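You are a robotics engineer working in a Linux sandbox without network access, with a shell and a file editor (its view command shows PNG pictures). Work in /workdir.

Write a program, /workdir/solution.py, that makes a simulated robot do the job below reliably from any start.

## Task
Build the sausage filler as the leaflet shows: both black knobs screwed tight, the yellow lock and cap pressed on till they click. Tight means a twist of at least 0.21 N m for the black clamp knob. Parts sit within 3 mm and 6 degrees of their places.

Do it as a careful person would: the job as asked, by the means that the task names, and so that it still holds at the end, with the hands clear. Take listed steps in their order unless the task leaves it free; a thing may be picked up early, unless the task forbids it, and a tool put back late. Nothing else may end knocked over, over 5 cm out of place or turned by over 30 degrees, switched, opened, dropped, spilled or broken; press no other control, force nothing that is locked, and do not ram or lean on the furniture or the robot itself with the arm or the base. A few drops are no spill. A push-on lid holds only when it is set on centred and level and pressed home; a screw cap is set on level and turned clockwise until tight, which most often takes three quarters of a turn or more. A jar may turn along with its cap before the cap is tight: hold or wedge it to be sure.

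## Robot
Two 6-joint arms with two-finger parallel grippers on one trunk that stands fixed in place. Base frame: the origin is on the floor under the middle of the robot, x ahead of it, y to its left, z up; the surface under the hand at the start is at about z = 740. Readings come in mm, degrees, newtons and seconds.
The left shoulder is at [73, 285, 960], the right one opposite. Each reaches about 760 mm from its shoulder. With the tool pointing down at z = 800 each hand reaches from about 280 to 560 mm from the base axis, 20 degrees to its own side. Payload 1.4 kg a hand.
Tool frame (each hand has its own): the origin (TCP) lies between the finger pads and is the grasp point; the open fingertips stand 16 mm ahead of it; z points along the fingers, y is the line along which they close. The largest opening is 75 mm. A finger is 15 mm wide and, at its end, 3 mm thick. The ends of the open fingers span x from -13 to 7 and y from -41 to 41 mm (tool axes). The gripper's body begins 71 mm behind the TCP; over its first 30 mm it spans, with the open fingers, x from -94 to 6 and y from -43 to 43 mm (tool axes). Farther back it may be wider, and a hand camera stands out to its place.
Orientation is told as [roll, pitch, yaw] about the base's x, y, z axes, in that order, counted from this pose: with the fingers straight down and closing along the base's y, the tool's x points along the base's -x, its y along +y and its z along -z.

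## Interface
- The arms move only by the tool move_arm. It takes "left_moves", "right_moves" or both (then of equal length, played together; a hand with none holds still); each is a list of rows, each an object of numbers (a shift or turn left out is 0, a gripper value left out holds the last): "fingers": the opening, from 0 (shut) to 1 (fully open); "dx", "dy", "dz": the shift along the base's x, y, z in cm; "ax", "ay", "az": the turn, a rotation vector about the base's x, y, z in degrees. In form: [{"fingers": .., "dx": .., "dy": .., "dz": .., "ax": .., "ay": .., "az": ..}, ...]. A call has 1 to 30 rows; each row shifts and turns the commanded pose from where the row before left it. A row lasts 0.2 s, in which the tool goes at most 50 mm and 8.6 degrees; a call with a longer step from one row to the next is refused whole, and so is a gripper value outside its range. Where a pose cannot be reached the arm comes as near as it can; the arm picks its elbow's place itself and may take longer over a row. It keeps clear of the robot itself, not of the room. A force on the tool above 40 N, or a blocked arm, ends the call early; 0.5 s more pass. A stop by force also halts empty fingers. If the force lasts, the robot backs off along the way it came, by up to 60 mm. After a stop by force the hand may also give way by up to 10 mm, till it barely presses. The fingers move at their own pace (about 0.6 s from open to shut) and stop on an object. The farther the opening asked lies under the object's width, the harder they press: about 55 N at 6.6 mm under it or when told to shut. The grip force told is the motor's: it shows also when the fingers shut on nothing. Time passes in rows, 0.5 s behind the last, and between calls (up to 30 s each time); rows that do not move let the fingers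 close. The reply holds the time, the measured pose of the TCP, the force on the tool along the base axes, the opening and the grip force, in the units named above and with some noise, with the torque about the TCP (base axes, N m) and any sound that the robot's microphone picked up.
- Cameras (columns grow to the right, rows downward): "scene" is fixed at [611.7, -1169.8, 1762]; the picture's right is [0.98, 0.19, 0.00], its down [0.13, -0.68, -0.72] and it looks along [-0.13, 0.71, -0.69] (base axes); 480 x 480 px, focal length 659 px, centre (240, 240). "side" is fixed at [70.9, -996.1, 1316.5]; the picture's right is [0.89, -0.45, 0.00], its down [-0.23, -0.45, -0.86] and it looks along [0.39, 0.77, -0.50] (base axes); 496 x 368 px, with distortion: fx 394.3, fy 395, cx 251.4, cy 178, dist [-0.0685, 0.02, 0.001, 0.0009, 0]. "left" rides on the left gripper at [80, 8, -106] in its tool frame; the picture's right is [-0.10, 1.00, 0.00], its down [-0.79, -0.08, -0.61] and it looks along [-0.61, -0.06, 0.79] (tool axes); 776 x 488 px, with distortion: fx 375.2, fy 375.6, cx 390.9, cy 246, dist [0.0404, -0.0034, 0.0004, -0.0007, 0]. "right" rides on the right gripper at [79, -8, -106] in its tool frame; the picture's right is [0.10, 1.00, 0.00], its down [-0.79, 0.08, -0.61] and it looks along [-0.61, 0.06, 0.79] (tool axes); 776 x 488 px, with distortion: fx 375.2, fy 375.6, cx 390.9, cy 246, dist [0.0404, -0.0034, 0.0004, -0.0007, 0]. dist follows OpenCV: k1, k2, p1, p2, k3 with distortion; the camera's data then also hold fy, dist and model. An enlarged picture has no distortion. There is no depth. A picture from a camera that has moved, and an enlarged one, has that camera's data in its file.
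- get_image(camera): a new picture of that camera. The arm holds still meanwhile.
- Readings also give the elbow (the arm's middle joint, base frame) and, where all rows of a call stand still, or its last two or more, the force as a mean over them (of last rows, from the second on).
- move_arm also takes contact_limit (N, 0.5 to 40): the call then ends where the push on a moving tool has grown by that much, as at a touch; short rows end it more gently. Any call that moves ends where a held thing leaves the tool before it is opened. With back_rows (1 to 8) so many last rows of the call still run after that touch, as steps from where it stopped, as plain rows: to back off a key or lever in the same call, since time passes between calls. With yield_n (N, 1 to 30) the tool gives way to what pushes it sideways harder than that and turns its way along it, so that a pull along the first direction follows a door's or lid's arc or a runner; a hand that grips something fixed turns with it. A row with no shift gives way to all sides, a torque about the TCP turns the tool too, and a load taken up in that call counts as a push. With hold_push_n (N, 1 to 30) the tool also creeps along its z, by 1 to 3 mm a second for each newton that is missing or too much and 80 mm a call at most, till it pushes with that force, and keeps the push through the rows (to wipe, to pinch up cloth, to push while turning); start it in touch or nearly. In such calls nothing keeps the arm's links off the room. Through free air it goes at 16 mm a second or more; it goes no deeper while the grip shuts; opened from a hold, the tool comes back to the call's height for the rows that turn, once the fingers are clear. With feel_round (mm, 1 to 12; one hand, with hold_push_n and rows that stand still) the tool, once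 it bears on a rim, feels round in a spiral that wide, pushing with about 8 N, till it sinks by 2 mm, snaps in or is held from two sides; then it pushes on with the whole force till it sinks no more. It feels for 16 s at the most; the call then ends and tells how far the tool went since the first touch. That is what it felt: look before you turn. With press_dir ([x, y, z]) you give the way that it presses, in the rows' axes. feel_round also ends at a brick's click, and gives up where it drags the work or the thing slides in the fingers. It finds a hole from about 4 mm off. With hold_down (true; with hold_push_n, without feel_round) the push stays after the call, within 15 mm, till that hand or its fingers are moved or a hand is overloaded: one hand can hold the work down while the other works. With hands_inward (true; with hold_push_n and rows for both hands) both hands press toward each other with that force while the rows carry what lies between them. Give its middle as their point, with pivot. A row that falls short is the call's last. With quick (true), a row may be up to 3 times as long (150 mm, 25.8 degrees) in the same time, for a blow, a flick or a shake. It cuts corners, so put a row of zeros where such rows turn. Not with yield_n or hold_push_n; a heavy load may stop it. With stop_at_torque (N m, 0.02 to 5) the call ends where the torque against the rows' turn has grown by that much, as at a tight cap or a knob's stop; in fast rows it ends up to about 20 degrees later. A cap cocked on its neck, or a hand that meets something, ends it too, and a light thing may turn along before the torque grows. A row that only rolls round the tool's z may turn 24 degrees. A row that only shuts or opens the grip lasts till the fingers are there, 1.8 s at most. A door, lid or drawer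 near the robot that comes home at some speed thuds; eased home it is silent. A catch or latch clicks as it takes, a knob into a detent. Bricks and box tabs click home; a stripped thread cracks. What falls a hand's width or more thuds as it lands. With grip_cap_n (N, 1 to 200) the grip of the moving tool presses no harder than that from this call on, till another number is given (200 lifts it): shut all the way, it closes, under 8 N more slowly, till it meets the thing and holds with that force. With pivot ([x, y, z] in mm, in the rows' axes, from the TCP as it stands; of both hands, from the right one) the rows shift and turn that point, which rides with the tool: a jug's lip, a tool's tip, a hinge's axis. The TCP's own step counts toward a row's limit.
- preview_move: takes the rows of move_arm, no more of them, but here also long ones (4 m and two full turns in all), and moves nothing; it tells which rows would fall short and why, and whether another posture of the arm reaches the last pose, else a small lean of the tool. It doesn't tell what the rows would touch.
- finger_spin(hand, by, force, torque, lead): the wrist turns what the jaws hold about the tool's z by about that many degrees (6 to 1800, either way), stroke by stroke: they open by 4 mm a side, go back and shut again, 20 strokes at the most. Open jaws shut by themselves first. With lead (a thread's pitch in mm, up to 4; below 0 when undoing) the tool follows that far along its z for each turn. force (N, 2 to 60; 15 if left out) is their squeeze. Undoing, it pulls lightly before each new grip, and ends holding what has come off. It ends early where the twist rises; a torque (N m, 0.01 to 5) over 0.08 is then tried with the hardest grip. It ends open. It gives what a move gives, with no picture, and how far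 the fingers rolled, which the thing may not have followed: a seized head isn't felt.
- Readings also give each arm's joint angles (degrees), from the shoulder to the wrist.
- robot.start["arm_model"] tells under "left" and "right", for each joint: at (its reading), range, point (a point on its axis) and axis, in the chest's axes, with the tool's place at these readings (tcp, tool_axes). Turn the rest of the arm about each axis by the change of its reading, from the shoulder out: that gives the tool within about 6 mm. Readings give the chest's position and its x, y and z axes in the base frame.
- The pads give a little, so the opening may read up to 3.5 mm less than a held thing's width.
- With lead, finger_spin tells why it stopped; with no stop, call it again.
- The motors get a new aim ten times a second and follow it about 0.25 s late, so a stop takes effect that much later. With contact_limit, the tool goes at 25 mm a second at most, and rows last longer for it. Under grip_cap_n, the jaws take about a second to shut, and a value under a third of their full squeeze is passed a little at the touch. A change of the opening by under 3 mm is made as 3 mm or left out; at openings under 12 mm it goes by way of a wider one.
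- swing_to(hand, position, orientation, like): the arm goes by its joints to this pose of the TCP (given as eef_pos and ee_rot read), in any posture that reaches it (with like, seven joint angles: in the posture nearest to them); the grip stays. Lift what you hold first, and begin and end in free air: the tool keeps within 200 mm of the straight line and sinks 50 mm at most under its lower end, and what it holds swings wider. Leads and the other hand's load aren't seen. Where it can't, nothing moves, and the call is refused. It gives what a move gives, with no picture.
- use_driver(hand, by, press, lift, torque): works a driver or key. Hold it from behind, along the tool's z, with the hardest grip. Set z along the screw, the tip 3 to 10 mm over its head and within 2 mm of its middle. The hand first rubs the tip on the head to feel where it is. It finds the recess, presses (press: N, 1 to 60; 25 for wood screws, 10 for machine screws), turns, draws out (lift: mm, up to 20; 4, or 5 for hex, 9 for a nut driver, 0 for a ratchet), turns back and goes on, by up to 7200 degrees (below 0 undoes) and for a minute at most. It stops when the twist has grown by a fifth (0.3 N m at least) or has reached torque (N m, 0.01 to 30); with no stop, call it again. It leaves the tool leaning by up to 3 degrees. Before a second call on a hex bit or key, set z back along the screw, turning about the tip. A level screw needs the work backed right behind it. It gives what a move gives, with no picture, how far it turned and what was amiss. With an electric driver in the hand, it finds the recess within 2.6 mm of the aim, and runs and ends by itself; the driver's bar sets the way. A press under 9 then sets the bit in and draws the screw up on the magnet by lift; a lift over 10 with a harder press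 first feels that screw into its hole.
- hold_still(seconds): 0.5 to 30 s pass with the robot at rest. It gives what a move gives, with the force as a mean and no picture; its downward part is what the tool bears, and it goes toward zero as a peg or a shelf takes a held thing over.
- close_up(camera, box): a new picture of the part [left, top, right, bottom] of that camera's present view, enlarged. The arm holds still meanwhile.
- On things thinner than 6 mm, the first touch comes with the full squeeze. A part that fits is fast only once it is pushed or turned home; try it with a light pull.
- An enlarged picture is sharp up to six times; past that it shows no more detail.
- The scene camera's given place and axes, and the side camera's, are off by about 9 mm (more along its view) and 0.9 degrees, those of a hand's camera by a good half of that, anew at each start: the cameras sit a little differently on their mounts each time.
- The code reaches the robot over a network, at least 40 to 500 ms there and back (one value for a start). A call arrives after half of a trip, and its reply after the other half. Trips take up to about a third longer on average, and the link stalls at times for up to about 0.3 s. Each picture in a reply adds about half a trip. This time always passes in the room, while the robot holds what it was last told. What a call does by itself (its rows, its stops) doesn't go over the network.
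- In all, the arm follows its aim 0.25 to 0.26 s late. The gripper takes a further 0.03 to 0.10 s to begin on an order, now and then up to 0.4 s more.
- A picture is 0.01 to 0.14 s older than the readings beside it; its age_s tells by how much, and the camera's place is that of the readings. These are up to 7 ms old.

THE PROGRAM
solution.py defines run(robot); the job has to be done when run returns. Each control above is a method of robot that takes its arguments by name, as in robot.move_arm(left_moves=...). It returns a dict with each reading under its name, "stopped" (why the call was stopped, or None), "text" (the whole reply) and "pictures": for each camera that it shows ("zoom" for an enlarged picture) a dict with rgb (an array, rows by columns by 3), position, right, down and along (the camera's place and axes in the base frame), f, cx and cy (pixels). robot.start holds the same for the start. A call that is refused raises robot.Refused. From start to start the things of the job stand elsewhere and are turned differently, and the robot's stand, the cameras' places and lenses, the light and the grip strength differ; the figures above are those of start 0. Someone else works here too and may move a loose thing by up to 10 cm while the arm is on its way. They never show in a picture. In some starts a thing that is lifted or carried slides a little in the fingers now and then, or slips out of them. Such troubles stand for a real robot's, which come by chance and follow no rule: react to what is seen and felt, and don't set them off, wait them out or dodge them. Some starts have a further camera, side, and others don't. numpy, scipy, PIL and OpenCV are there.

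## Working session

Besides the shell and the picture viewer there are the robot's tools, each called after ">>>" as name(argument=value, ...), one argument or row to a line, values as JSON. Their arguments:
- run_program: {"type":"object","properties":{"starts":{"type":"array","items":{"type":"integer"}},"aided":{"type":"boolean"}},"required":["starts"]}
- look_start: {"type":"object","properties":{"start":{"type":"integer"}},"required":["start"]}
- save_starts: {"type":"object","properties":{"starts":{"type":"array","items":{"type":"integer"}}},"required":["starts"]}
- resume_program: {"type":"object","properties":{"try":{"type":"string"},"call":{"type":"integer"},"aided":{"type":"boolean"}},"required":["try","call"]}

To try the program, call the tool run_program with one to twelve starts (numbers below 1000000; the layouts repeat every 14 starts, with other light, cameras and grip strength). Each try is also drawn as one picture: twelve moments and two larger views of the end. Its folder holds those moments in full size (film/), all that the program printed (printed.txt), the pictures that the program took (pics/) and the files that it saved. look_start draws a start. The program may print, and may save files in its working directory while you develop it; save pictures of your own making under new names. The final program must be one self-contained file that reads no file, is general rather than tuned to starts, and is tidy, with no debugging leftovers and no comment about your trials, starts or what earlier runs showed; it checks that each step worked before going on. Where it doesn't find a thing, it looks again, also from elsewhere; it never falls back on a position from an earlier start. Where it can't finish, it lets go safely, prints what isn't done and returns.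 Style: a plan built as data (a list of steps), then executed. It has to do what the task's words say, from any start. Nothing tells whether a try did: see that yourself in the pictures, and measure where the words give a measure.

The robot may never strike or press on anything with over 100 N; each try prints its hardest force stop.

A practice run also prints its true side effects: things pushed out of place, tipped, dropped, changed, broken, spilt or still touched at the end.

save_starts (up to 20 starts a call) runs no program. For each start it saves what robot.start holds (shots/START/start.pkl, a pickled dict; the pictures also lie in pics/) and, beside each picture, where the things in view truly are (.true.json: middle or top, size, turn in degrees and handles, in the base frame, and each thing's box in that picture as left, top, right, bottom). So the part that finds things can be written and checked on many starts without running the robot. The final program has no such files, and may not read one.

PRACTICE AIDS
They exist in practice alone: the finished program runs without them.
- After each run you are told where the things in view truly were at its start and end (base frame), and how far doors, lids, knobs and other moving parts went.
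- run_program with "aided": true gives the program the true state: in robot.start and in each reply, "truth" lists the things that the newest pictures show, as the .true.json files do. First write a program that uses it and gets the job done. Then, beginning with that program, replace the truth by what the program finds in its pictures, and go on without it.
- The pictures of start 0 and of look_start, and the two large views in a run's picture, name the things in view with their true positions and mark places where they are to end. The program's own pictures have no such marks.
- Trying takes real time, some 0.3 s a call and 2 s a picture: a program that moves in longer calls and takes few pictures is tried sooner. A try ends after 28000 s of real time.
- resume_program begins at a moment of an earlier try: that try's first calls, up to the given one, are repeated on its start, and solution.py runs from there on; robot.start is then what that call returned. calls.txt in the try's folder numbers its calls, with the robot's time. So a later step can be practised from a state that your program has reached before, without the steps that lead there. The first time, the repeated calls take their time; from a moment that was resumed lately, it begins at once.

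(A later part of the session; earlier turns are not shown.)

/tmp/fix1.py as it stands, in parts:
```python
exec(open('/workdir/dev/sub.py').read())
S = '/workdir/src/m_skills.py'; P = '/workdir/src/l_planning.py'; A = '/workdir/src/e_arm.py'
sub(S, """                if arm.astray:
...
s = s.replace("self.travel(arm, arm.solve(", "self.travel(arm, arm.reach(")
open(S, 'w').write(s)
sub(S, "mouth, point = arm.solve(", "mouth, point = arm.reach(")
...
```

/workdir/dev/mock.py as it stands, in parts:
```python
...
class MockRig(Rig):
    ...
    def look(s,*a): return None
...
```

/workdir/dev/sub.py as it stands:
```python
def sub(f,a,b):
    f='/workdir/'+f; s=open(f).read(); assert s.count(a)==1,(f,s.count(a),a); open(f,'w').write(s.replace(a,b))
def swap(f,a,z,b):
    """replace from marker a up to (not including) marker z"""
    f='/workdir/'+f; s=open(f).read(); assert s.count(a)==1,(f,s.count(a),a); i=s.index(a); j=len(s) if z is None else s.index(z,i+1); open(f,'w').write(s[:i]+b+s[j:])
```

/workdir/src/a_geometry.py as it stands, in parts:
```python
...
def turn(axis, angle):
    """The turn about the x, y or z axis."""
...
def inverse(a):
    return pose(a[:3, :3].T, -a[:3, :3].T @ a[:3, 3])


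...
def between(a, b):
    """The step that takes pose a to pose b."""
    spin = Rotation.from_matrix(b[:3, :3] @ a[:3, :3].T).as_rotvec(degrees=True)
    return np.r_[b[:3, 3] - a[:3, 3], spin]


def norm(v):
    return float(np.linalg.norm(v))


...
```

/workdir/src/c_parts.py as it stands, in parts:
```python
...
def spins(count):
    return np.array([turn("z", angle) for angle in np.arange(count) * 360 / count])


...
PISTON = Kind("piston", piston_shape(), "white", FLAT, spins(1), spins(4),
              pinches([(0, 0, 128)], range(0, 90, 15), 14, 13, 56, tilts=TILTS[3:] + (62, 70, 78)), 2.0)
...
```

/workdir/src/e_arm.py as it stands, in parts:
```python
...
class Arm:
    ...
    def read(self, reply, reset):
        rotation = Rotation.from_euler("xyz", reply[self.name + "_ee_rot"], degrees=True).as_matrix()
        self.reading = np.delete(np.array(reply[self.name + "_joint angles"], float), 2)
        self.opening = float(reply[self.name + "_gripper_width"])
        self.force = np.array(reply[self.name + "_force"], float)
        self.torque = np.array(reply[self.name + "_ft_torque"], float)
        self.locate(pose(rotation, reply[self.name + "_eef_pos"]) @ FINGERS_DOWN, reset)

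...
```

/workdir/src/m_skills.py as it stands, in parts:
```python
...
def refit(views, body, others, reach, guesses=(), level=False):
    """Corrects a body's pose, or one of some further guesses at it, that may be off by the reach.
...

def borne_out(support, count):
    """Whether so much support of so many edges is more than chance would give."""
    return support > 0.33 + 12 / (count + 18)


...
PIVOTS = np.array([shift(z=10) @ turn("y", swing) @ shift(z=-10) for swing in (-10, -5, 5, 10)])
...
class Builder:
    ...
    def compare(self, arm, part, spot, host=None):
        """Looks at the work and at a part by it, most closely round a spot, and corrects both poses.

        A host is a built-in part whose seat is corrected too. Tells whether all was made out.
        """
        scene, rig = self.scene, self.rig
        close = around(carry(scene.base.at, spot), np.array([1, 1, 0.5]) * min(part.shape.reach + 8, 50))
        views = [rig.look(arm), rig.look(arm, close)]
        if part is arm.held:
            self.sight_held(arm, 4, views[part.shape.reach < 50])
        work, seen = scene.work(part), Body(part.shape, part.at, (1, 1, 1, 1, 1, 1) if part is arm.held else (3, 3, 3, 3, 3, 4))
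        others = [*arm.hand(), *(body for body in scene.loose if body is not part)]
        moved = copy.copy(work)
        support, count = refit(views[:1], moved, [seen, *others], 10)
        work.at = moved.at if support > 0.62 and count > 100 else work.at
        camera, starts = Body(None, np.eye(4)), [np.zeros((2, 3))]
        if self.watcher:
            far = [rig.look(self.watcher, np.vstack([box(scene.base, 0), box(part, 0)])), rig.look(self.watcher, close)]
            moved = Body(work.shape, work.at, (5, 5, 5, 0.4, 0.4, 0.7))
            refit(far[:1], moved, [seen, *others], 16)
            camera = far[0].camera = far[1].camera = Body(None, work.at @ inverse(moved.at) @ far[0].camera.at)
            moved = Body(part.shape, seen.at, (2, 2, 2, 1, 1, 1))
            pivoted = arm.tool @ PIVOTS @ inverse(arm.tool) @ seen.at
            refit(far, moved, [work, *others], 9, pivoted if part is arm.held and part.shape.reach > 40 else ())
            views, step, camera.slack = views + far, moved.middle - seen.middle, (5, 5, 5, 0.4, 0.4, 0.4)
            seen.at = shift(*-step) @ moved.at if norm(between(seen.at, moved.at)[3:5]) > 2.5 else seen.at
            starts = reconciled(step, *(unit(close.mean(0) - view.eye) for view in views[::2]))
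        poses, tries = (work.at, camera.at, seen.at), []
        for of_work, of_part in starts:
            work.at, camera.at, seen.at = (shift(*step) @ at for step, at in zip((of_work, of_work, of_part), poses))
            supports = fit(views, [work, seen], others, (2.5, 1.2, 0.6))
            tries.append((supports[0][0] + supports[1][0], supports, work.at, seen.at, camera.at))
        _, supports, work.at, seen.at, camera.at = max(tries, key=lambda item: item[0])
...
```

```bash
cd /workdir && cat src/d_vision.py; cat dev/cases.py
```

```text
# ---------------------------------------------------------------- pictures and model fitting

def camera_pose(picture):
    axes = np.array([picture["right"], picture["down"], picture["along"]], float).T
    u, _, vt = np.linalg.svd(axes)
    return pose(u @ vt, picture["position"])


class View:
    """One picture without distortion, and the camera that took it."""

    def __init__(self, picture, camera):
        self.camera = camera
        self.focal = np.array([picture["f"], picture.get("fy", picture["f"])], float)
        self.centre = np.array([picture["cx"], picture["cy"]], float) - 0.5
        rgb = np.ascontiguousarray(picture["rgb"], np.uint8)
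        self.size = np.array(rgb.shape[1::-1])
        self.clear = np.ones(rgb.shape[:2], bool)
        if picture.get("dist") is not None:
            maps = cv2.initUndistortRectifyMap(self.lens, np.array(picture["dist"], float), None, self.lens,
                                               rgb.shape[1::-1], cv2.CV_32FC1)
            rgb = cv2.remap(rgb, *maps, cv2.INTER_LINEAR, borderMode=cv2.BORDER_REPLICATE)
            self.clear = cv2.remap(self.clear.astype(np.uint8), *maps, cv2.INTER_NEAREST) > 0
        self.tone = cv2.GaussianBlur(np.log(rgb.astype(np.float32) + 25), (0, 0), 0.8)
        few = self.tone[::8, ::8].reshape(-1, 3)
        plain = (np.ptp(few, axis=1) < 0.4) & (few.mean(1) > 4.55)
        self.grey = np.median(few[plain], 0) if plain.sum() > 50 else np.full(3, 5.0, np.float32)

    @property
    def lens(self):
        return np.array([[self.focal[0], 0, self.centre[0]], [0, self.focal[1], self.centre[1]], [0, 0, 1]])

    def screen(self, bodies):
        """Marks the pixels that these bodies, the camera's own hand, take up."""
        pixels = np.stack(np.meshgrid(*(np.arange(1.5, n, 4) for n in self.size)), -1)
        far = self.eye + 400 * self.rays(pixels.reshape(-1, 2))
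        hidden = np.any([body.hides(self.eye, far) for body in bodies], 0).reshape(pixels.shape[:2])
        hidden = cv2.dilate(hidden.astype(np.uint8), np.ones((3, 3)))
        self.clear &= cv2.resize(hidden, self.clear.shape[::-1], interpolation=cv2.INTER_NEAREST) == 0

    @property
    def eye(self):
        return self.camera.at[:3, 3]

    def project(self, points):
        """Pixels and depths of points."""
        local = carry(inverse(self.camera.at), points)
        depth = np.maximum(local[..., 2], 1e-3)
        return local[..., :2] / depth[..., None] * self.focal + self.centre, depth

    def rays(self, pixels):
        flat = (np.asarray(pixels, float) - self.centre) / self.focal
        return np.concatenate([flat, np.ones_like(flat[..., :1])], -1) @ self.camera.at[:3, :3].T

    def covers(self, pixels, border=3):
        inside = ((pixels >= border) & (pixels <= self.size - 1 - border)).all(-1)
        cells = np.where(inside[..., None], pixels, 0).astype(int)
        return inside & self.clear[cells[..., 1], cells[..., 0]]

    def sees(self, points, bodies=()):
        pixels, depth = self.project(points)
        seen = self.covers(pixels) & (depth > 20)
        for body in bodies:
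            if seen.any() and self.looks_past(body, points[seen]):
                seen[seen] = ~body.hides(self.eye, points[seen])
        return seen

    def looks_past(self, body, points):
        rays, offset = points - self.eye, body.middle - self.eye
        t = np.clip(rays @ offset / (rays ** 2).sum(1), 0, 1)
        return (np.linalg.norm(t[:, None] * rays - offset, axis=1) < body.shape.reach).any()


def sample(image, pixels):
    pixels = pixels.astype(np.float32)
    return cv2.remap(image, pixels[..., 0], pixels[..., 1], cv2.INTER_LINEAR, borderMode=cv2.BORDER_REPLICATE)


class Trace:
    """The edges of one body that one view shows, and the picture's edges near them."""

    def __init__(self, view, body, bodies):
        self.view, self.body = view, body
        contours = body.shape.contours(carry(inverse(body.at), view.eye))
        self.total = len(contours)
        self.contours = contours[view.sees(carry(body.at, contours[:, :3]), bodies)]

    def project(self):
        """Points in space, their pixels and depths, and the edges' normals in the picture."""
        points = carry(self.body.at, self.contours[:, :3])
        pixels, depth = self.view.project(points)
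        along = self.view.project(points + 0.1 * self.contours[:, 3:6] @ self.body.at[:3, :3].T)[0] - pixels
        along /= np.linalg.norm(along, axis=1, keepdims=True) + 1e-9
        return points, pixels, depth, np.c_[-along[:, 1], along[:, 0]]

    def search(self, reach):
        """Finds the strongest few edges within reach (mm) across each point."""
        _, pixels, depth, normals = self.project()
        self.scale = self.view.focal[0] / depth
        span = int(np.clip(reach * np.median(self.scale), 2, 60)) + 2
        strip = pixels[:, None] + np.arange(-span, span + 1)[None, :, None] * normals[:, None]
        beside = normals[:, None, ::-1] * (1.5, -1.5)
        tone = sum(sample(self.view.tone, strip + k * beside) for k in (-1, 0, 1)) / 3
        slope = np.linalg.norm(tone[:, 2:] - tone[:, :-2], axis=2) / 2
        slope *= self.view.covers(strip[:, 1:-1], 2)
        before, here, after = slope[:, :-2], slope[:, 1:-1], slope[:, 2:]
        peaks = np.where((here > before) & (here >= after) & (here > 0.012), here, 0)
        best = np.argsort(-peaks, axis=1)[:, :4]
        before, here, after, self.strength = (np.take_along_axis(a, best, 1) for a in (before, here, after, peaks))
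        offset = best - span + 2 + 0.5 * (after - before) / np.maximum(2 * here - before - after, 1e-6)
        self.found = pixels[:, None] + offset[..., None] * normals[:, None]

    def misfit(self, width):
        """For each point: its miss (mm), the miss's rate with a shift of the point, and its weight."""
        points, pixels, depth, normals = self.project()
        miss = ((self.found - pixels[:, None]) * normals[:, None]).sum(2) / self.scale[:, None]
        width = np.maximum(width, 0.8 / self.scale)[:, None]
        merit = np.minimum(self.strength, 0.15) ** 0.7 * np.exp(-0.5 * (miss / width) ** 2)
        best = merit.argmax(1)[:, None]
        miss, strength = (np.take_along_axis(a, best, 1)[:, 0] for a in (miss, self.strength))
        weight = np.minimum(strength / 0.04, 1) * np.maximum(1 - (miss / (2.5 * width[:, 0])) ** 2, 0) ** 2
        flat = (pixels - self.view.centre) / self.view.focal
        rate = np.c_[normals, -(normals * flat).sum(1)] @ self.view.camera.at[:3, :3].T
        return points, miss, rate, weight


def fit(views, bodies, others=(), reaches=(3, 1.5, 0.7)):
    """Moves the bodies and cameras that have slack till the bodies' edges lie on the pictures'.

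    Gives for each body the share of its edges in view that were found, and how many those are.
    """
    free = [b for b in dict.fromkeys([*bodies, *(v.camera for v in views)]) if b.slack is not None]
    starts = [b.at for b in free]
    stiffness = np.concatenate([1 / np.array(b.slack, float) ** 2 for b in free] or [np.zeros(0)])
    traces = []
    for reach in reaches:
        traces = [Trace(view, body, (*bodies, *others)) for view in views for body in bodies]
        traces = [trace for trace in traces if len(trace.contours) > 3]
        for trace in traces:
            trace.search(reach)
        for width in (0.6 * reach, 0.4 * reach, 0.3 * reach) if free else ():
            lhs = np.diag(stiffness)
            rhs = stiffness * np.concatenate([between(b.at, start) for b, start in zip(free, starts)])
            for trace in traces:
                points, miss, rate, weight = trace.misfit(width)
                rows = np.zeros((len(miss), 6 * len(free)))
                for mover, sign in ((trace.body, 1), (trace.view.camera, -1)):
                    if mover in free:
                        k = 6 * free.index(mover)
                        rows[:, k:k + 6] = sign * np.c_[rate, np.radians(np.cross(points - mover.at[:3, 3], rate))]
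                weight *= 30 / (30 + len(miss)) / ((0.4 * width) ** 2 + (0.7 / trace.scale) ** 2 + 0.15 ** 2)
                lhs += rows.T @ (weight[:, None] * rows)
                rhs += rows.T @ (weight * miss)
            for body, step in zip(free, np.linalg.solve(lhs, rhs).reshape(-1, 6)):
                body.at = nudged(body.at, step)
    support = []
    for body in bodies:
        found = [trace.misfit(0.3)[3] for trace in traces if trace.body is body]
        say = sum(len(some) / (len(some) + 60) for some in found)
        support.append((sum(some.sum() / (len(some) + 60) for some in found) / max(say, 1e-6), sum(map(len, found))))
    return support


def slide(view, body, others, reach, step=None):
    """The shifts across the line of sight that best lay the body's edges on the picture's, best first."""
    trace = Trace(view, body, (body, *others))
    if len(trace.contours) < 8:
        return [np.zeros(3)]
    _, pixels, depth, normals = trace.project()
    scale = view.focal[0] / np.median(depth)
    step = step or max(reach / 16, 1 / scale)
    soft = cv2.GaussianBlur(view.tone, (0, 0), max(0.5 * step * scale, 0.5))
    slopes = np.dstack([cv2.Sobel(soft, -1, 1, 0), cv2.Sobel(soft, -1, 0, 1)]) * np.float32(step * scale / 8)
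    ticks = np.arange(-int(reach / step), int(reach / step) + 1) * step
    grid = np.stack(np.meshgrid(ticks, ticks), -1)
    every = slice(None, None, len(pixels) // 200 + 1)
    spots = pixels[every] + grid.reshape(-1, 1, 2) * scale
    normals = normals[every].astype(np.float32)
    across, down = sample(slopes[..., :3], spots), sample(slopes[..., 3:], spots)
    right = np.linalg.norm(across * normals[:, :1] + down * normals[:, 1:], axis=2)
    wrong = np.linalg.norm(down * normals[:, :1] - across * normals[:, 1:], axis=2)
    score = (np.sqrt(np.clip(right - wrong, 0, 0.25)) * view.covers(spots)).mean(1).reshape(grid.shape[:2])
    score = score.astype(np.float32)
    peaks = np.argwhere(score == cv2.dilate(score, np.ones((3, 3))))
    peaks = sorted(peaks.tolist(), key=lambda at: -score[at[0], at[1]])[:4]
    return [view.camera.at[:3, :2] @ grid[row, column] for row, column in peaks]



def hue_mask(view, hue):
    """Which pixels have that colour, with the table's grey taken as neutral."""
    red, green, blue = cv2.split(np.log((np.exp(view.tone) - 17) / (np.exp(view.grey) - 17)))
    warm, mellow = red - green, green - blue
    tint = np.maximum(np.abs(warm), np.abs(mellow))
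    tests = {"red": lambda: (warm > 0.75) & (warm > 3 * mellow),
             "blue": lambda: warm + mellow < -0.4,
             "yellow": lambda: mellow - 1.2 * warm > 0.32,
             "wood": lambda: (mellow > 0.18) & (warm > 0.25 * mellow) & (warm < 0.9 * mellow),
             "black": lambda: (tint < 0.25) & (green < -0.65),
             "white": lambda: (tint < 0.2) & (green > -0.6),
             "grey": lambda: (tint < 0.15) & (green > -0.9)}
    return view.clear & tests[hue]()


def from_above(view, image, level, corner, size, step):
    """A picture laid flat on a level: columns run along x, rows along y."""
    ground = np.array([[step, 0, corner[0]], [0, step, corner[1]], [0, 0, level], [0, 0, 1]], float)
    return cv2.warpPerspective(image, view.lens @ inverse(view.camera.at)[:3] @ ground, tuple(size),
                               flags=cv2.INTER_LINEAR | cv2.WARP_INVERSE_MAP)


def scan(view, shape, mask, stances, spot, reach, step):
    """Slides a shape, in each of its stances, over the table round a spot. Gives (score, pose) of the best fits."""
    level = np.median(carry(stances[0], shape.contours(np.array([0, 0, 1e3]))[:, :3])[:, 2])
    half, rim = int(reach / step), int(1.5 * shape.reach / step) + 4
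    ground = (level, np.subtract(spot, (half + rim) * step), (2 * (half + rim) + 1,) * 2, step)
    mask = from_above(view, mask, *ground)
    if mask.sum() * step ** 2 < 60:
        return []
    tone = cv2.GaussianBlur(from_above(view, view.tone, *ground), (0, 0), 0.6)
    across, down = cv2.Sobel(tone, -1, 1, 0) / 8, cv2.Sobel(tone, -1, 0, 1) / 8
    field = np.dstack([(across ** 2 - down ** 2).sum(2), 2 * (across * down).sum(2)])
    inside = cv2.erode(from_above(view, view.clear.astype(np.uint8), *ground), np.ones((5, 5)))
    field *= (cv2.dilate(mask, np.ones((3, 3))) * inside / (np.linalg.norm(field, axis=2) + 0.03 ** 2))[..., None]
    field = cv2.GaussianBlur(field, (0, 0), 0.7)
    found = []
    for stance in stances:
        at = shift(*spot) @ stance
        eye = carry(inverse(at), view.eye)
        contours = shape.contours(eye)
        contours = contours[~shape.hides(eye, contours[:, :3])]
        points = carry(at, np.stack([contours[:, :3], contours[:, :3] + 0.1 * contours[:, 3:6]]))
        flat = view.eye + (points - view.eye) * ((level - view.eye[2]) / (points[..., 2:] - view.eye[2]))
        angle = 2 * np.arctan2(*(flat[1] - flat[0]).T[1::-1])
        cells = np.rint((flat[0, :, :2] - spot) / step).astype(int) + rim
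        keep = ((cells >= 0) & (cells <= 2 * rim)).all(1)
        stencil = np.zeros((2 * rim + 1, 2 * rim + 1, 2), np.float32)
        np.add.at(stencil, (cells[keep, 1], cells[keep, 0]), -np.c_[np.cos(angle), np.sin(angle)][keep])
        score = cv2.matchTemplate(field, stencil, cv2.TM_CCORR) / max(keep.sum(), 20)
        for row, column in np.argwhere((score == cv2.dilate(score, np.ones((9, 9)))) & (score > 0.12)):
            found.append((float(score[row, column]), shift((column - half) * step, (row - half) * step) @ at))
    return sorted(found, key=lambda item: -item[0])
# cases.py name [glob of runs] [-v] [kind] : re-runs recorded perception cases with the current src
exec(open('/workdir/dev/off.py').read()); exec(open('/workdir/dev/pick.py').read())
np.set_printoptions(precision=1, suppress=True, linewidth=200)
_stems = {}
def stems_of(run):
    if run not in _stems:
        calls = [int(l.split()[0]) for l in open(run + '/calls.txt') if l.split()[-1] in ('get_image', 'close_up')]
        files = sorted((f[:-4] for f in glob.glob(run + '/pics/*.png') if '/000_' not in f), key=lambda f: int(f.split('/')[-1].split('_')[0]))
        _stems[run] = dict(zip(calls[-len(files):], files))
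    return _stems[run]
class FakeRig(Rig):
    def __init__(s, arms, stems): s.arms, s.pics, s.used = arms, [loadpic(f) for f in stems], set()
    def picture(s, arm, points=None):
        eye = (chain(arm.side, arm.reading)[0] @ arm.told_mount)[:3, 3]
        own = [k for k, p in enumerate(s.pics) if norm(np.array(p['position']) - eye) < 8]
        k = next((k for k in own if k not in s.used), own[-1]); s.used.add(k)
        arm.locate(camera_pose(s.pics[k]) @ inverse(arm.told_mount)); return s.pics[k]
LAST = {}
_fit = fit
def fit(views, bodies, others=(), reaches=(3, 1.5, 0.7)):
    r = _fit(views, bodies, others, reaches); LAST['fit'] = (views, bodies, others, r); LAST['n'] = LAST.get('n', 0) + 1; return r
_refit = refit
def refit(views, body, others, *a, **k):
    r = _refit(views, body, others, *a, **k); LAST['fit'] = (views, [body], others, [r]); LAST.setdefault('refits', []).append(r); return r
def load_case(f):
    run, n = f.split('/cases/')[0], int(f.split('/')[-1][:4])
    arms, S, watcher, args = undump(f); T = pickle.load(open(f[:-4] + '.true', 'rb'))
    b = Builder.__new__(Builder); b.arms, b.scene, b.watcher = arms, S, watcher
    for p in S.parts: p.shape = p.kind.shape
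    b.rig = FakeRig(arms, [s for c, s in stems_of(run).items() if n < c <= T['last']])
    LAST.clear(); return b, args, T
def case_files(name, runs='04*'): return sorted(f for f in glob.glob('/workdir/runs/%s/cases/*_%s.pkl' % (runs, name)) if os.path.exists(f[:-4] + '.true') and f.split('/')[-1][5:-4] == name)
def tag(f): return f.split('/')[-3].replace('_start', '/') + ':' + f.split('/')[-1][:4]
def show(out='/tmp/m.png', scale=.85):
    views, bodies, others, r = LAST['fit']; sheet([cv2.resize(overlay(v, bodies, others, gain=1.2), (776, 488)) for v in views], 2, out, scale)
def pmap(f, items):
    import multiprocessing as mp
    with mp.get_context('fork').Pool(2) as p: return p.map(f, items, 1)
def one_compare(f):
    b, args, T = load_case(f); part = args[1]; t0 = time.process_time(); _b = borne_out; S = []; globals()['borne_out'] = lambda *s: (S.append(s), _b(*s))[1]; ok = b.compare(*args); globals()['borne_out'] = _b; r = (S[part is args[0].held:] + LAST['fit'][3])[:2]
    e = carry(inverse(b.scene.base.at), part.middle) - carry(inverse(T['base']), T['abs']) if T['abs'] is not None and T['base'] is not None else np.full(3, np.nan)
    if part.kind is KNOB: e = e - (0, 0, 2)
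    return dict(f=f, kind=part.kind.name, held=part is args[0].held, ok=ok, e=e, sup=r, base=between(T['base'], b.scene.base.at)[[0, 1, 2, 5]] if T['base'] is not None else None, cpu=time.process_time() - t0, tilt=(round(lean(part.at), 1), T['tilt']))
def one_sight(f):
    b, args, T = load_case(f); arm, part = args[:2]; e0 = part.middle - T['abs'] if T['abs'] is not None else np.zeros(3)
    t0 = time.process_time(); ok = b.sight(arm, part, args[-1])
    return dict(f=f, kind=part.kind.name, reach=args[-1], ok=ok, e0=e0, e=part.middle - T['abs'] if T['abs'] is not None else np.zeros(3), sup=LAST['refits'], tilt=180 - lean(arm.tool), yaw=(round(bearing(part.at[:, 0])), T['yaw']), cpu=time.process_time() - t0)
def one_held(f):
    b, args, T = load_case(f); arm = args[0]; part = arm.held; e0 = part.middle - T['abs'] if T['abs'] is not None else np.zeros(3); g0 = arm.grip
    ok = b.sight_held(*args[:2])
    return dict(f=f, kind=part.kind.name, ok=ok, e0=e0, e=part.middle - T['abs'] if T['abs'] is not None else np.zeros(3), sup=LAST['refits'], move=between(g0, arm.grip))
def sups(r): return ' '.join('%.2f/%d' % x for x in r)
```

```bash
cd /workdir && sed -i "s#'/workdir/src/#'src/#g; s#open(S)#open('/workdir/' + S)#; s#open(S, 'w')#open('/workdir/' + S, 'w')#" /tmp/fix1.py && python3 /tmp/fix1.py; grep -n "straight(" src/*.py dev/*.py | head; grep -n "arm.solve(" src/m_skills.py; ps aux | grep c1.py | wc -l; cat /tmp/c1.py; nproc
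```

```text
src/l_planning.py:58:def straight(start, goal):
src/m_skills.py:155:        return self.rig.follow({arm: arm.reach(straight(arm.tool, tool))}, pace, **options)
159:        path = arm.solve(np.array([shift(z=z) @ arm.tool for z in np.linspace(0, height, int(abs(height) / 5) + 2)]))
520:            joints = arm.solve(np.array(tools))
4
exec(open('/workdir/dev/cases.py').read())
R = pmap(one_compare, case_files('compare')); pickle.dump(R, open('/tmp/cmp.pkl', 'wb'))
2
```

```bash
cd /workdir && grep -l "slipped" runs/*/log.txt | head -20; grep -H "slipped" runs/04*/log.txt | cut -c1-200 | head -20; cat dev/lg.sh; sed -n 1,200p src/c_parts.py | grep -n "Kind(" | cut -c1-220
```

```text
runs/043_start35/log.txt
runs/043_start39/log.txt
runs/043_start35/log.txt: 384  797.3  !!!! Setback: the red bridge has slipped from the fingers. call < <genexpr> < send < follow < follow < drive < travel < bring < fit_part < do
runs/043_start39/log.txt: 324  694.2  !!!! Setback: the piston has slipped from the fingers. call < <genexpr> < send < follow < follow < rise < grasp < fit_part < do
runs/043_start39/log.txt: 398  862.5  !!!! Setback: the red bridge has slipped from the fingers. call < <genexpr> < send < follow < follow < rise < grasp < take < park < uncover < fetch < bring < fit_
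#!/bin/bash
# lg.sh run from to [width]
awk -v a=$2 -v b=$3 '$1>=a && $1<=b' /workdir/runs/$1/log.txt | grep -vE '^ *[0-9]+ +[0-9.]+ +(line_up|engage|lower|insert|fetch|fit_part) ' | sed -E 's/ -> None//; s/ +/ /g; s/\[ /[/g; s/ \]/]/g; s/ on base//; s/ free=False//; s/\.0?([] ])/\1/g' | cut -c1-${4:-200}
```

```bash
cd /workdir && cat src/c_parts.py
```

```text
# ---------------------------------------------------------------- the things

ROD_X, ROD_RADIUS, ROD_TOP = 72.1, 3.95, 203.0
CUP_FLOOR, CUP_TOP, SOCKET_TOP = 55.1, 67.0, 59.6
SLOT_BACK, SLOT_FRONT = -56.1, -61.8
NOZZLE_SEAT, LOCK_SEAT = shift(0, -56.5, 34) @ turn("x", 90), shift(0, -58.95, SOCKET_TOP)
KNOB_SEATS, CAP_SEAT = (shift(ROD_X, 0, 183), shift(-ROD_X, 0, 183)), shift(z=226)


def mirrored(side, low, high):
    xs = sorted((side * low[0], side * high[0]))
    return Block((xs[0], *low[1:]), (xs[1], *high[1:]))


def base_shape(rough=False):
    """The base about its cup's axis, the socket towards -y. The rough one has only the edges that red borders on."""
    solids = [Block((-94.3, -69.3, 5), (94.3, 59.3, 11.4)), Tube(51, 12, CUP_FLOOR), Tube(51, CUP_FLOOR, 65, 45.8),
              Tube(51, 65, CUP_TOP, 47.5), Block((-25.8, SLOT_BACK, 12), (25.8, -44, SOCKET_TOP))]
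    edges = [circle(51.05, CUP_TOP), circle(47.5, CUP_TOP), circle(13.8, CUP_FLOOR, count=36),
             line((-18.6, SLOT_BACK, SOCKET_TOP), (18.6, SLOT_BACK, SOCKET_TOP), 10)]
    walls = [(0, 0, 15, 60, 51.05, 51.05)]
    for s in (1, -1):
        solids += [mirrored(s, (18.6, -65.9, 12), (25.8, SLOT_BACK, SOCKET_TOP)),
                   mirrored(s, (12, -65.9, 12), (18.6, SLOT_FRONT, SOCKET_TOP)),
                   Tube(ROD_RADIUS, 12, ROD_TOP - 1, at=(s * ROD_X, 0)),
                   Tube(7.6, 12, 19, at=(s * ROD_X, 0)), Tube(7.6, 164, 171, at=(s * ROD_X, 0))]
        edges += [line((s * x, -65.9, 15), (s * x, -65.9, 50), 10) for x in (25.85, 11.95)]
        corners = [(11.95, -65.9), (11.95, SLOT_FRONT), (18.6, SLOT_FRONT), (18.6, SLOT_BACK)]
        edges += [line((s * a[0], a[1], SOCKET_TOP), (s * b[0], b[1], SOCKET_TOP)) for a, b in zip(corners, corners[1:])]
        edges.append(circle(2.9, ROD_TOP, (s * ROD_X, 0), 16))
        walls += [(s * ROD_X, 0, 25, 160, ROD_RADIUS, ROD_RADIUS), (s * ROD_X, 0, 175, 202, ROD_RADIUS, ROD_RADIUS)]
    corners = [(-1, -1), (1, -1), (1, 1), (-1, 1)]
    for a, b in zip(corners, corners[1:] + corners[:1]):
        inward = -np.r_[np.add(a, b), 0]
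        edges += [line((94.5 * a[0], 64.5 * a[1] - 5.05, z), (94.5 * b[0], 64.5 * b[1] - 5.05, z), 24, facing)
                  for z, facing in ((11.5, inward), (5.0, -inward))]
    return Shape(solids, edges[2:3] + edges[-8:]) if rough else Shape(solids, edges, walls)


def finger_shape():
    """One finger in the tool's axes, its pad on y = 0, as the hand's camera sees its outline."""
    outer = [(6.05, 3.09, 15), (6.4, 7.64, -11.36), (6.96, 25.3, -54.36)]
    lower = [(5.04, 0.07, 16), (-4.76, 0.07, 16), (-17.28, 0.07, 2.03), (-38.97, 1.5, -22.06)]
    edges = [line(a, b, 14) for a, b in zip(outer, outer[1:])] + [line((6.05, 0.3, 16), (6.05, 2, 16))]
    edges += [line(a, b, 10, (0, -1, 0)) for a, b in zip(lower, lower[1:])]
    return Shape([Block((0, 3, -40), (1, 4, -39))], edges)


def nozzle_shape():
    """The nozzle along z from the back of its flange; y points up."""
    edges = [circle(8.15, 90), circle(6.1, 90)] + [line((x, 17.4, 0), (x, 17.4, 4.8)) for x in (-17.7, 17.7)]
    edges += [rectangle(17.7, 17.3, z) for z in (0, 4.8)]
    solids = [slab(17.5, 17.1, 0.2, 4.6), Tube(10.4, 4.6, 22), Tube(9.2, 22, 46), Tube(8, 46, 90)]
    return Shape(solids, edges, [(0, 0, 4.8, 18, 10.55, 10.55), (0, 0, 18, 73, 10.55, 8.15), (0, 0, 73, 90, 8.15, 8.15)])


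def lock_shape():
    edges = [rectangle(20, 6.45, 0), rectangle(20, 6.45, 18.05), rectangle(18, 4.45, 20.05), uprights(20, 6.45, 0, 18),
             rectangle(17.65, 2.5, -6.05), rectangle(16.65, 1.5, -7.05), uprights(17.65, 2.5, -6, 0)]
    return Shape([slab(19.8, 6.25, 0.2, 18), slab(18, 4.45, 18, 19.9), slab(17.45, 2.3, -6.1, 0.2)], edges)


def ring_shape(radius, bore, top, bottom=0.0):
    edges = [circle(r, z) for r in (radius, bore) for z in (bottom, top)]
    walls = [(0, 0, bottom, top, radius, radius)] if top - bottom > 8 else []
    return Shape([Tube(radius - 0.1, bottom, top, bore + 0.1)], edges, walls)


def seal_shape():
    return Shape([Tube(44.7, 1, 3.2, 28.1), Tube(43.9, 0, 3.9, 28.1)], [circle(44.85, 3.3), circle(45, 1), circle(28, 4), circle(28, 0.1)])


def barrel_shape():
    edges = [circle(45.05, 108.9, count=30), circle(41.95, 110.1), circle(45.05, 1)]
    return Shape([Tube(44.9, 0, 109, 42.05), Tube(44.2, 109, 110, 42.05)], edges, [(0, 0, 3, 107, 45.05, 45.05)])


def piston_shape(whole=True):
    """The piston, or only its spindle's square end and pin."""
    solids = [Tube(5.8, 24, 153), slab(4.25, 4.25, 153, 168), Tube(3.3, 168, 178.5)]
    edges = [circle(2.4, 179.2, count=12), rectangle(4.46, 4.46, 167.9), rectangle(3.46, 3.46, 168.9), uprights(4.46, 4.46, 154, 167.9)]
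    walls = [(0, 0, 169, 178, 3.45, 3.45)]
    if whole:
        solids += [Tube(41.2, 0, 14.9), Tube(13.8, 15, 24.9)]
        edges += [circle(41.35, 15), circle(41.35, 1.3), circle(14, 25, count=30)]
        walls.append((0, 0, 27, 150, 5.95, 5.95))
    return Shape(solids, edges, walls)


def bridge_shape():
    edges = [rectangle(88, 21.9, 0), rectangle(88, 21.9, 9.6), uprights(88, 21.9, 0, 9.6), circle(7.64, 9.6)]
    return Shape([slab(87.9, 21.8, 0, 9.5)], edges + [circle(4.67, 9.6, (x, 0)) for x in (-ROD_X, ROD_X)])


def wheel_shape():
    solids = [Tube(44.3, 0, 12, 35.5), Tube(42.3, 12, 13.9, 35.5), slab(10.7, 10.7, 0, 13.7),
              slab(35.5, 3.3, 2, 7.2), slab(3.3, 35.5, 2, 7.2)]
    edges = [circle(r, z, count=48) for r, z in ((44.4, 2), (44.4, 11.9), (42.4, 14), (35.4, 14), (35.4, 0.3))]
    edges += [rectangle(10.8, 10.8, 13.8), rectangle(4.92, 4.92, 13.8)]
    for angle, y in itertools.product((0, 90, 180, 270), (-3.4, 3.4)):
        edges.append(line(*carry(turn("z", angle), [(10.8, y, 7.3), (35.4, y, 7.3)])))
    return Shape(solids, edges)


def cap_shape():
    return Shape([Tube(8.9, 0, 15), Tube(4, 15, 16.8)], [circle(9, 0), circle(9, 15)], [(0, 0, 0, 15, 9, 9)])


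BASE, ROUGH_BASE, SPINDLE_END, FINGER = base_shape(), base_shape(True), piston_shape(False), finger_shape()
SEAL_BOARD = Shape([slab(50, 50, 0, 8)], [rectangle(50, 50, 8)])
BRIDGE_REST = Shape([slab(75, 28, 0, 8)] + [Block((x - 3, -28, 8), (x + 3, 28, 15.8)) for x in (-48, 48)])
LEAFLET = Shape([Block((0, -210, 0), (195, 210, 265), [(-2, 0, 1, 0)])])
BLADE = Shape([Block((-60, -0.6, -11), (7.2, 9, 16.8), [(0, 1, 0.172, 6.5), (-1, 0, 0.92, 20.2)]),
               Block((-96, -0.6, -75), (7.2, 27, -11), [(0, 1, 0.41, 3.9), (-1, 0, 0.92, 20.2)])])
PALM = Shape([Block((-96, -46, -130), (9, 46, -62))])
HOUSING = Shape([Block((-99, -49, -108), (12, 49, -66)), Block((-84, -40, -225), (-4, 40, -108)),
                 Block((-4, -16, -130), (66, 16, -96)), Block((64, -22, -124), (96, 22, -90), [(0.8, 0, 0.6, 13)])])
STAND = Shape([Block((120, -465, 828), (163, 465, 897))])
PAD = np.array([(6.2, -60), (6.2, 16), (-4.8, 16), (-74.7, -60)])


# ---------------------------------------------------------------- ways to hold them

@dataclass
class Grip:
    """The tool's pose on a part, and the fingers' gap on it and on the way to it.

    A rough grip only moves a part about. A grip that comes in askew turns the part square as the fingers shut.
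    """
    tool: np.ndarray
    width: float
    opening: float
    cost: float = 0.0
    rough: bool = False
    skew: np.ndarray = None

    @property
    def approach(self):
        return self.tool if self.skew is None else self.skew @ self.tool


def pinch(point, heading, tilt, depth):
    """The tool's pose with the point in the middle of the pads and the fingertips that far below it."""
    corners = carry(hand_at((0, 0, 0), 0, tilt), np.c_[PAD[:, 0], np.zeros(4), PAD[:, 1]])
    low = int(corners[:, 2].argmin())
    level = corners[low, 2] + depth
    sides = [np.interp(level, side[:, 2], side[:, 0]) for side in (corners[low::-1], corners[low:])]
    return shift(*point) @ turn("z", heading) @ hand_at((-np.mean(sides), 0, -level), 0, tilt)


TILTS = (-24, -12, 0, 10, 18, 26, 34, 41, 47, 53)


def pinches(points, headings, depth, width, opening, cost=0.0, rough=False, frame=np.eye(4), tilts=TILTS):
    return [Grip(frame @ pinch(point, heading, tilt, depth), width, opening, cost + (abs(tilt - 8) / 35) ** 2, rough)
            for point, heading, tilt in itertools.product(points, headings, tilts)]


def leaning(grips, angle):
    """Rough grips that lean to either side about the lower fingertip, for parts that lie close to something tall."""
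    found = []
    for grip, side in itertools.product(grips, (1, -1)):
        tip = grip.tool @ shift(0, side * (grip.width / 2 + 4), 16)
        tool = tip @ turn("x", side * angle) @ inverse(tip) @ grip.tool
        depth = (inverse(grip.tool) @ tool)[2, 3]
        found.append(Grip(grip.tool @ shift(z=depth), grip.width, grip.width + 12, grip.cost + 3, True,
                          tool @ shift(z=-depth) @ inverse(grip.tool)))
    return found


def upright_grips(height, depth, width, opening, lean):
    grips = pinches([(0, 0, height)], (0,), depth, width, opening)
    return grips + leaning(grips[1:3], lean)


def nozzle_grips():
    """Grips on the tube that keep clear of the flange, and rough ones on the flange's edges."""
    grips, lying, flange = [], turn("x", -90) @ turn("z", -90), slab(17.8, 18, 0, 4.8)
    for along, roll in itertools.product((19, 27, 36, 46), (0, -15, 15, -30, 30)):
        cost = abs(along - 24) / 30 + abs(roll) / 25
        grips += pinches([(along, 0, 0)], (0, 180), 10.5, 20, 38, cost, frame=turn("z", roll) @ lying)
    rim = np.vstack([np.linspace(a, b, 30) for a, b in zip(PAD, PAD[1:])])
    pads = np.vstack([np.insert(rim, 1, y, axis=1) for y in (-12, 12)])
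    grips = [grip for grip in grips if flange.distance(carry(grip.tool, pads)).min() > 2.5]
    return grips + pinches([(2.4, 0, 4)], (0, 180), 10, 35.6, 52, 2, True, lying, TILTS + (60,))


def lock_grips():
    lying, tilts = turn("x", -90), (-31, -26, 28, 36, 42, 47, 53)
    ends = pinches([(0, -13, 0)], (90, -90), 5.6, 40, 56, frame=lying, tilts=tilts)
    rough = (pinches([(0, -10, 0)], (90, -90), 5.6, 40, 56, 0.2, True, lying)
             + pinches([(0, -6.5, 0)], (0, 180), 5.6, 27, 44, 0.5, True, lying))
    return ends + rough + leaning([grip for k, grip in enumerate(rough) if k % len(TILTS) < 3], 9)


def bridge_grips():
    grips = pinches([(x, 0, 5) for x in (0, -15, 15)], (0,), 6.5, 44, 62)
    return grips + [replace(grip, opening=75, cost=grip.cost + abs(skew) / 12, skew=turn("z", skew))
                    for grip in grips[:len(TILTS)] for skew in (-34, -25, -14, 14, 25, 34)]


def spins(count):
    return np.array([turn("z", angle) for angle in np.arange(count) * 360 / count])


@dataclass(eq=False)
class Kind:
    """A kind of part: how it looks, how it lies on the table, which turns leave it the same, how to hold it."""
    name: str
    shape: Shape
    hue: str
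    lying: np.ndarray
    yaws: np.ndarray
    symmetry: np.ndarray
    grips: list
    weight: float
    count: int = 1
    perch: float = 0.0

    @property
    def centre(self):
        return self.shape.skin.mean(0)


ROUND, FLAT = spins(24), np.eye(4)
NOZZLE = Kind("nozzle", nozzle_shape(), "white", shift(0, 42, 18.1) @ turn("x", 96.6), spins(30), spins(1),
              nozzle_grips(), 0.3)
LOCK = Kind("yellow lock", lock_shape(), "yellow", shift(0, 6.5, 6.45) @ turn("x", 90), spins(24), spins(2),
            lock_grips(), 0.1)
RING = Kind("blue ring", seal_shape(), "blue", FLAT, spins(1), ROUND,
            pinches([(0, 36.5, 2), (0, -36.5, 2)], (0,), 4.2, 18, 32), 0.2, perch=14)
BARREL = Kind("barrel", barrel_shape(), "white", FLAT, spins(1), ROUND,
              pinches([(0, 43.5, 101), (0, -43.5, 101)], (0,), 10, 3, 24, tilts=TILTS + (61,)), 2.0)
PISTON = Kind("piston", piston_shape(), "white", FLAT, spins(1), spins(4),
              pinches([(0, 0, 128)], range(0, 90, 15), 14, 13, 56, tilts=TILTS[3:] + (62, 70, 78)), 2.0)
BRIDGE = Kind("red bridge", bridge_shape(), "red", FLAT, spins(48)[:24], spins(2), bridge_grips(), 1.0,
              perch=16)
WASHER = Kind("washer", ring_shape(12, 4.45, 3.9), "white", FLAT, spins(1), ROUND,
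              upright_grips(2.2, 2.2, 24, 38, 4.5), 0.0, 2)
KNOB = Kind("black knob", ring_shape(15.05, 4.28, 16.9, 4.1), "black", FLAT, spins(1), ROUND,
            upright_grips(10.5, 7.5, 30, 46, 16), 0.2, 2)
WHEEL = Kind("hand wheel", wheel_shape(), "black", FLAT, spins(24)[:6], spins(4),
             pinches([(0, 0, 11.3)], (0,), 3.6, 21.6, 36)
             + [Grip(turn("z", 45) @ grip.tool, 9, 24, grip.cost + 1.5)
                for grip in pinches([(0, 40, 8), (0, -40, 8)], (0,), 6, 9, 24)], 0.6)
CAP = Kind("yellow cap", cap_shape(), "yellow", FLAT, spins(1), ROUND, upright_grips(9, 6.5, 18, 34, 16), 0.0)
KINDS = (BRIDGE, RING, WHEEL, BARREL, PISTON, LOCK, KNOB, CAP, NOZZLE, WASHER)
```

```bash
cd /workdir && grep -E '!!!!|####' runs/043_start39/log.txt | cut -c1-170; echo; grep -E '!!!!' runs/043_start35/log.txt | cut -c1-170; ./dev/lg.sh 043_start39 318 326 170;  ./dev/lg.sh 043_start35 378 386 170; ls runs/043_start39/
```

```text
  55  115.6 #### checkpoint before step 1 cpu 67
  88  223.3 #### checkpoint before step 2 cpu 80
  88  223.3 #### checkpoint before step 3 cpu 80
 127  308.1 #### checkpoint before step 4 cpu 88
 185  416.8 #### checkpoint before step 5 cpu 98
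 199  455.8 #### checkpoint before step 6 cpu 101
 232  513.1 #### checkpoint before step 7 cpu 116
 272  590.1 #### checkpoint before step 8 cpu 125
 324  694.2  !!!! Setback: the piston has slipped from the fingers. call < <genexpr> < send < follow < follow < rise < grasp < fit_part < do
 398  862.5  !!!! Setback: the red bridge has slipped from the fingers. call < <genexpr> < send < follow < follow < rise < grasp < take < park < uncover < fetch < bring <
 544 1190.2  !!!! Setback: the piston is not to be seen. uncover < fetch < bring < fit_part < do
 544 1190.2 #### FAILED fit part (piston)
 544 1190.2 #### checkpoint before step 8 cpu 258

 384  797.3  !!!! Setback: the red bridge has slipped from the fingers. call < <genexpr> < send < follow < follow < drive < travel < bring < fit_part < do
 320 680.5 compare right piston [0 -0 237.6] -> True sup 0.75/1176 0.61/228 true [1.4 -1.7 148] relerr [-0.2 2.4 0.3] base [0.9 -3.2 -0.1 0.1] tilt 1.3/0 yaw 90.2/90
 320 680.5 inspect right piston  -> True hue 0.37/52 0.49/43 0.81/21 0.33/12
 320 680.5 grasp right piston  124.00
 321 686 settle right [437 -240.9 945.9] [0 0 0] 2.00 2 miss [1.6 0.2 0.5 -0.1 -0.4 -0] F [7 2 2]
 322 688.5 glide right [437 -240.9 929.9] 6 -> True miss [1.3 1.5 1.1 -0 -0.1 0.1] F [-0 1 2]
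 322 688.5 settle right [437 -240.9 929.9] [0 0 0] 2.20 3 miss [1.3 1.5 1.1 -0 -0.1 0.1] F [-0 1 2]
 324 694.2 ! move_arm {} heard: thud / stopped in row 17 (right hand): the held thing left the tool; the commanded pose is now the measured one
 324 694.2 !!!! Setback: the piston has slipped from the fingers call < <genexpr> < send < follow < follow < rise < grasp < fit_part < do
 324 694.2 back_out
 378 786.5 glide right [553.7 -342.2 770] 6 -> True miss [3.5 -1.1 3 -0.2 -0.7 -0.1] F [0 -0 3]
 380 789.5 settle right [553.7 -342.2 770] [0 0 0] 2.20 3 miss [0.9 0.6 0.4 0.5 -0.1 -0.1] F [10 -1 -2]
 383 793.6 sight_held right 6 -> True sup 0.89/123 open 43.8 err [1.7 -1.9 0.4] tilt 0.4
 383 793.6 =take -> True opening 43.8
 384 797.3 ! move_arm {} stopped in row 6 (right hand): the held thing left the tool; the commanded pose is now the measured one
 384 797.3 !!!! Setback: the red bridge has slipped from the fingers call < <genexpr> < send < follow < follow < drive < travel < bring < fit_part < do
 384 797.3 back_out
calls.txt
cases
film
film.png
lag.txt
log.txt
ov
pics
printed.txt
replies.txt
solution.py
state_127.pkl
state_185.pkl
state_199.pkl
state_232.pkl
state_272.pkl
state_544.pkl
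state_55.pkl
state_88.pkl
```

View /workdir/runs/043_start39/film.png

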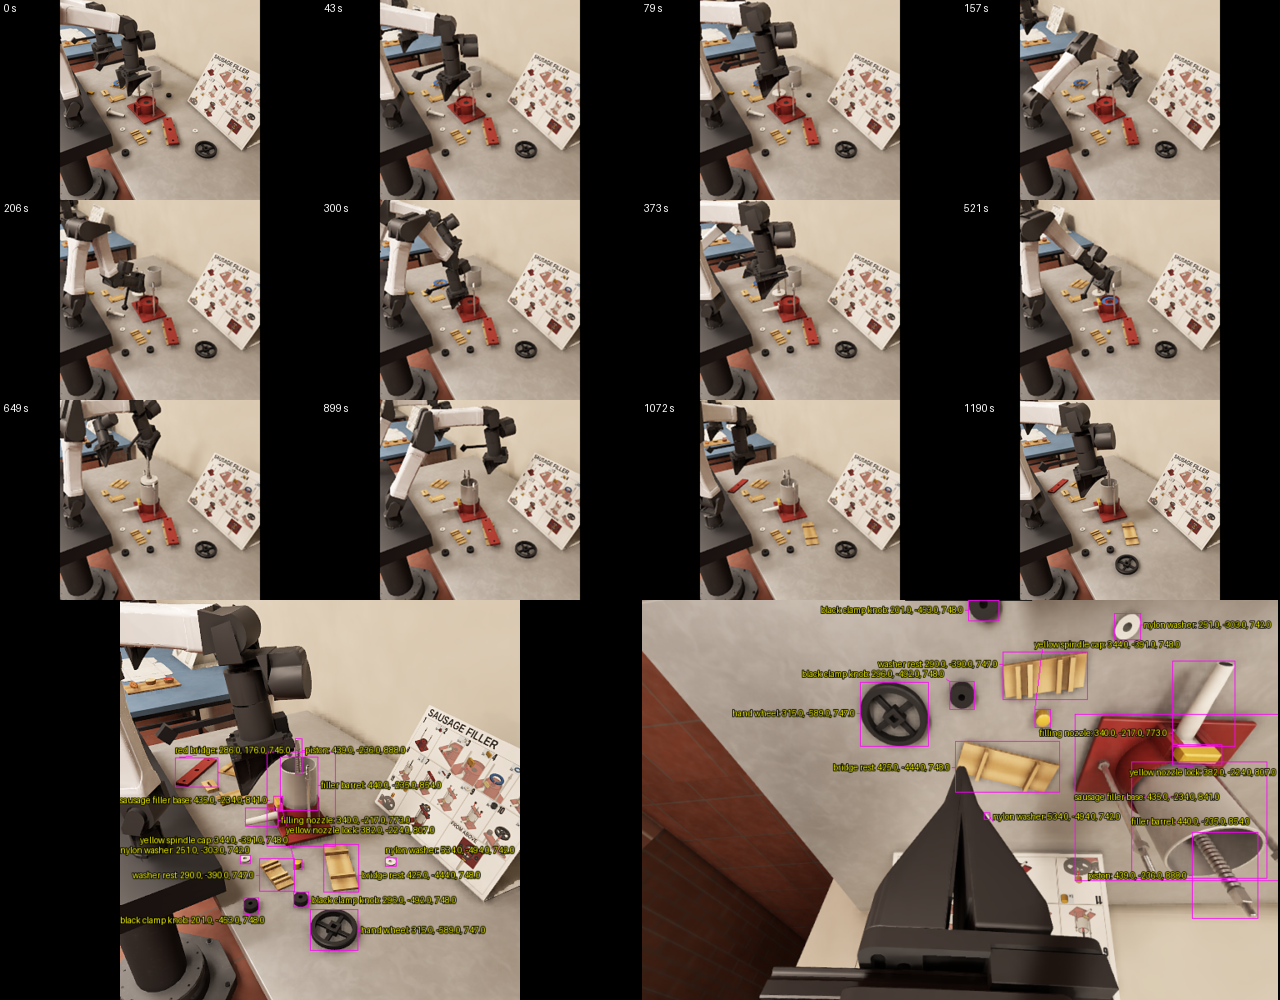

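```bash
cd /workdir && grep -n -i "slid\|slip" runs/043_start3[59]/printed.txt | head; ./dev/lg.sh 043_start39 392 400 200; ps aux | grep c1.py | wc -l
```

```text
runs/043_start35/printed.txt:1:384 the red bridge has slipped from the fingers.
runs/043_start39/printed.txt:1:324 the piston has slipped from the fingers.
runs/043_start39/printed.txt:2:398 the red bridge has slipped from the fingers.
 392 851 sight right red bridge 16 -> True sup 0.92/114 err [-0.4 -3.5 -0.4] est [168.6 -3.7 20.6] true [208.8 26.4 21] tilt 0.0/0 yaw -113.7/-114.0
 393 853.7 glide right [419.9 -461.3 787] -> True miss [4 -2.9 2 -0.3 -0.6 0.1] F [-2 1 2]
 394 853.7 sight right red bridge 5 -> True sup 0.87/114 err [-0.8 -3.4 -0.3] est [168.6 -4.1 20.7] true [208.8 26.4 21] tilt 0.0/0 yaw -113.6/-114.0
 394 853.7 grasp right red bridge  40.00
 395 855.9 settle right [419.6 -461.2 787.1] [0 0 0] 2.00 2 miss [-1.1 -0.4 0.6 0.5 0.4 0.3] F [2 -3 -3]
 396 858.2 glide right [419.6 -461.2 771.1] 6 -> True miss [0.9 -1.2 0.1 -0.2 -0.1 -0.2] F [-5 4 3]
 396 858.2 settle right [419.6 -461.2 771.1] [0 0 0] 2.20 3 miss [0.9 -1.2 0.1 -0.2 -0.1 -0.2] F [-5 4 3]
 398 862.5 ! move_arm {} stopped in row 9 (right hand): the held thing left the tool; the commanded pose is now the measured one
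 398 862.5 !!!! Setback: the red bridge has slipped from the fingers call < <genexpr> < send < follow < follow < rise < grasp < take < park < uncover < fetch < bring < fit_part < do
 398 862.5 back_out
4
```

```bash
cd /workdir && cat > /tmp/fix2.py <<'EOF'
exec(open('/workdir/dev/sub.py').read())
S = 'src/m_skills.py'
sub(S, '''def borne_out(support, count):''', '''def other_poses(arm, part, former):
    """How else a part by the work may stand: as before the last look, swung in the fingers, or leaning in its opening."""
    poses = [part.at, former][:1 + (norm(between(part.at, former)) > 3)]
    if part is arm.held and part.shape.reach > 40:
        return poses[1:] + [swung for at in poses for swung in arm.tool @ PIVOTS @ inverse(arm.tool) @ at]
    return poses[1:] + [part.at @ spin @ turn("x", 6) @ inverse(spin) for spin in spins(8) if part.kind is PISTON]


def borne_out(support, count):''')
sub(S, "        views = [rig.look(arm), rig.look(arm, close)]\n", "        views, former = [rig.look(arm), rig.look(arm, close)], part.at\n")
sub(S, """            pivoted = arm.tool @ PIVOTS @ inverse(arm.tool) @ seen.at
            refit(far, moved, [work, *others], 9, pivoted if part is arm.held and part.shape.reach > 40 else ())
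""", """            refit(far, moved, [work, *others], 9, other_poses(arm, part, former))
""")
EOF
python3 /tmp/fix2.py; cat /tmp/c3.py; sleep 240; ps aux | grep c1.py | wc -l
```

```text
exec(open('/workdir/dev/cases.py').read())
r = one_compare(glob.glob('/workdir/runs/%s/cases/%s_compare.pkl' % (sys.argv[1], sys.argv[2]))[0]); print(r['e'], sups(r['sup']), r['base'], r['tilt'], sups(LAST['refits'])); show(scale=.9)
1
```

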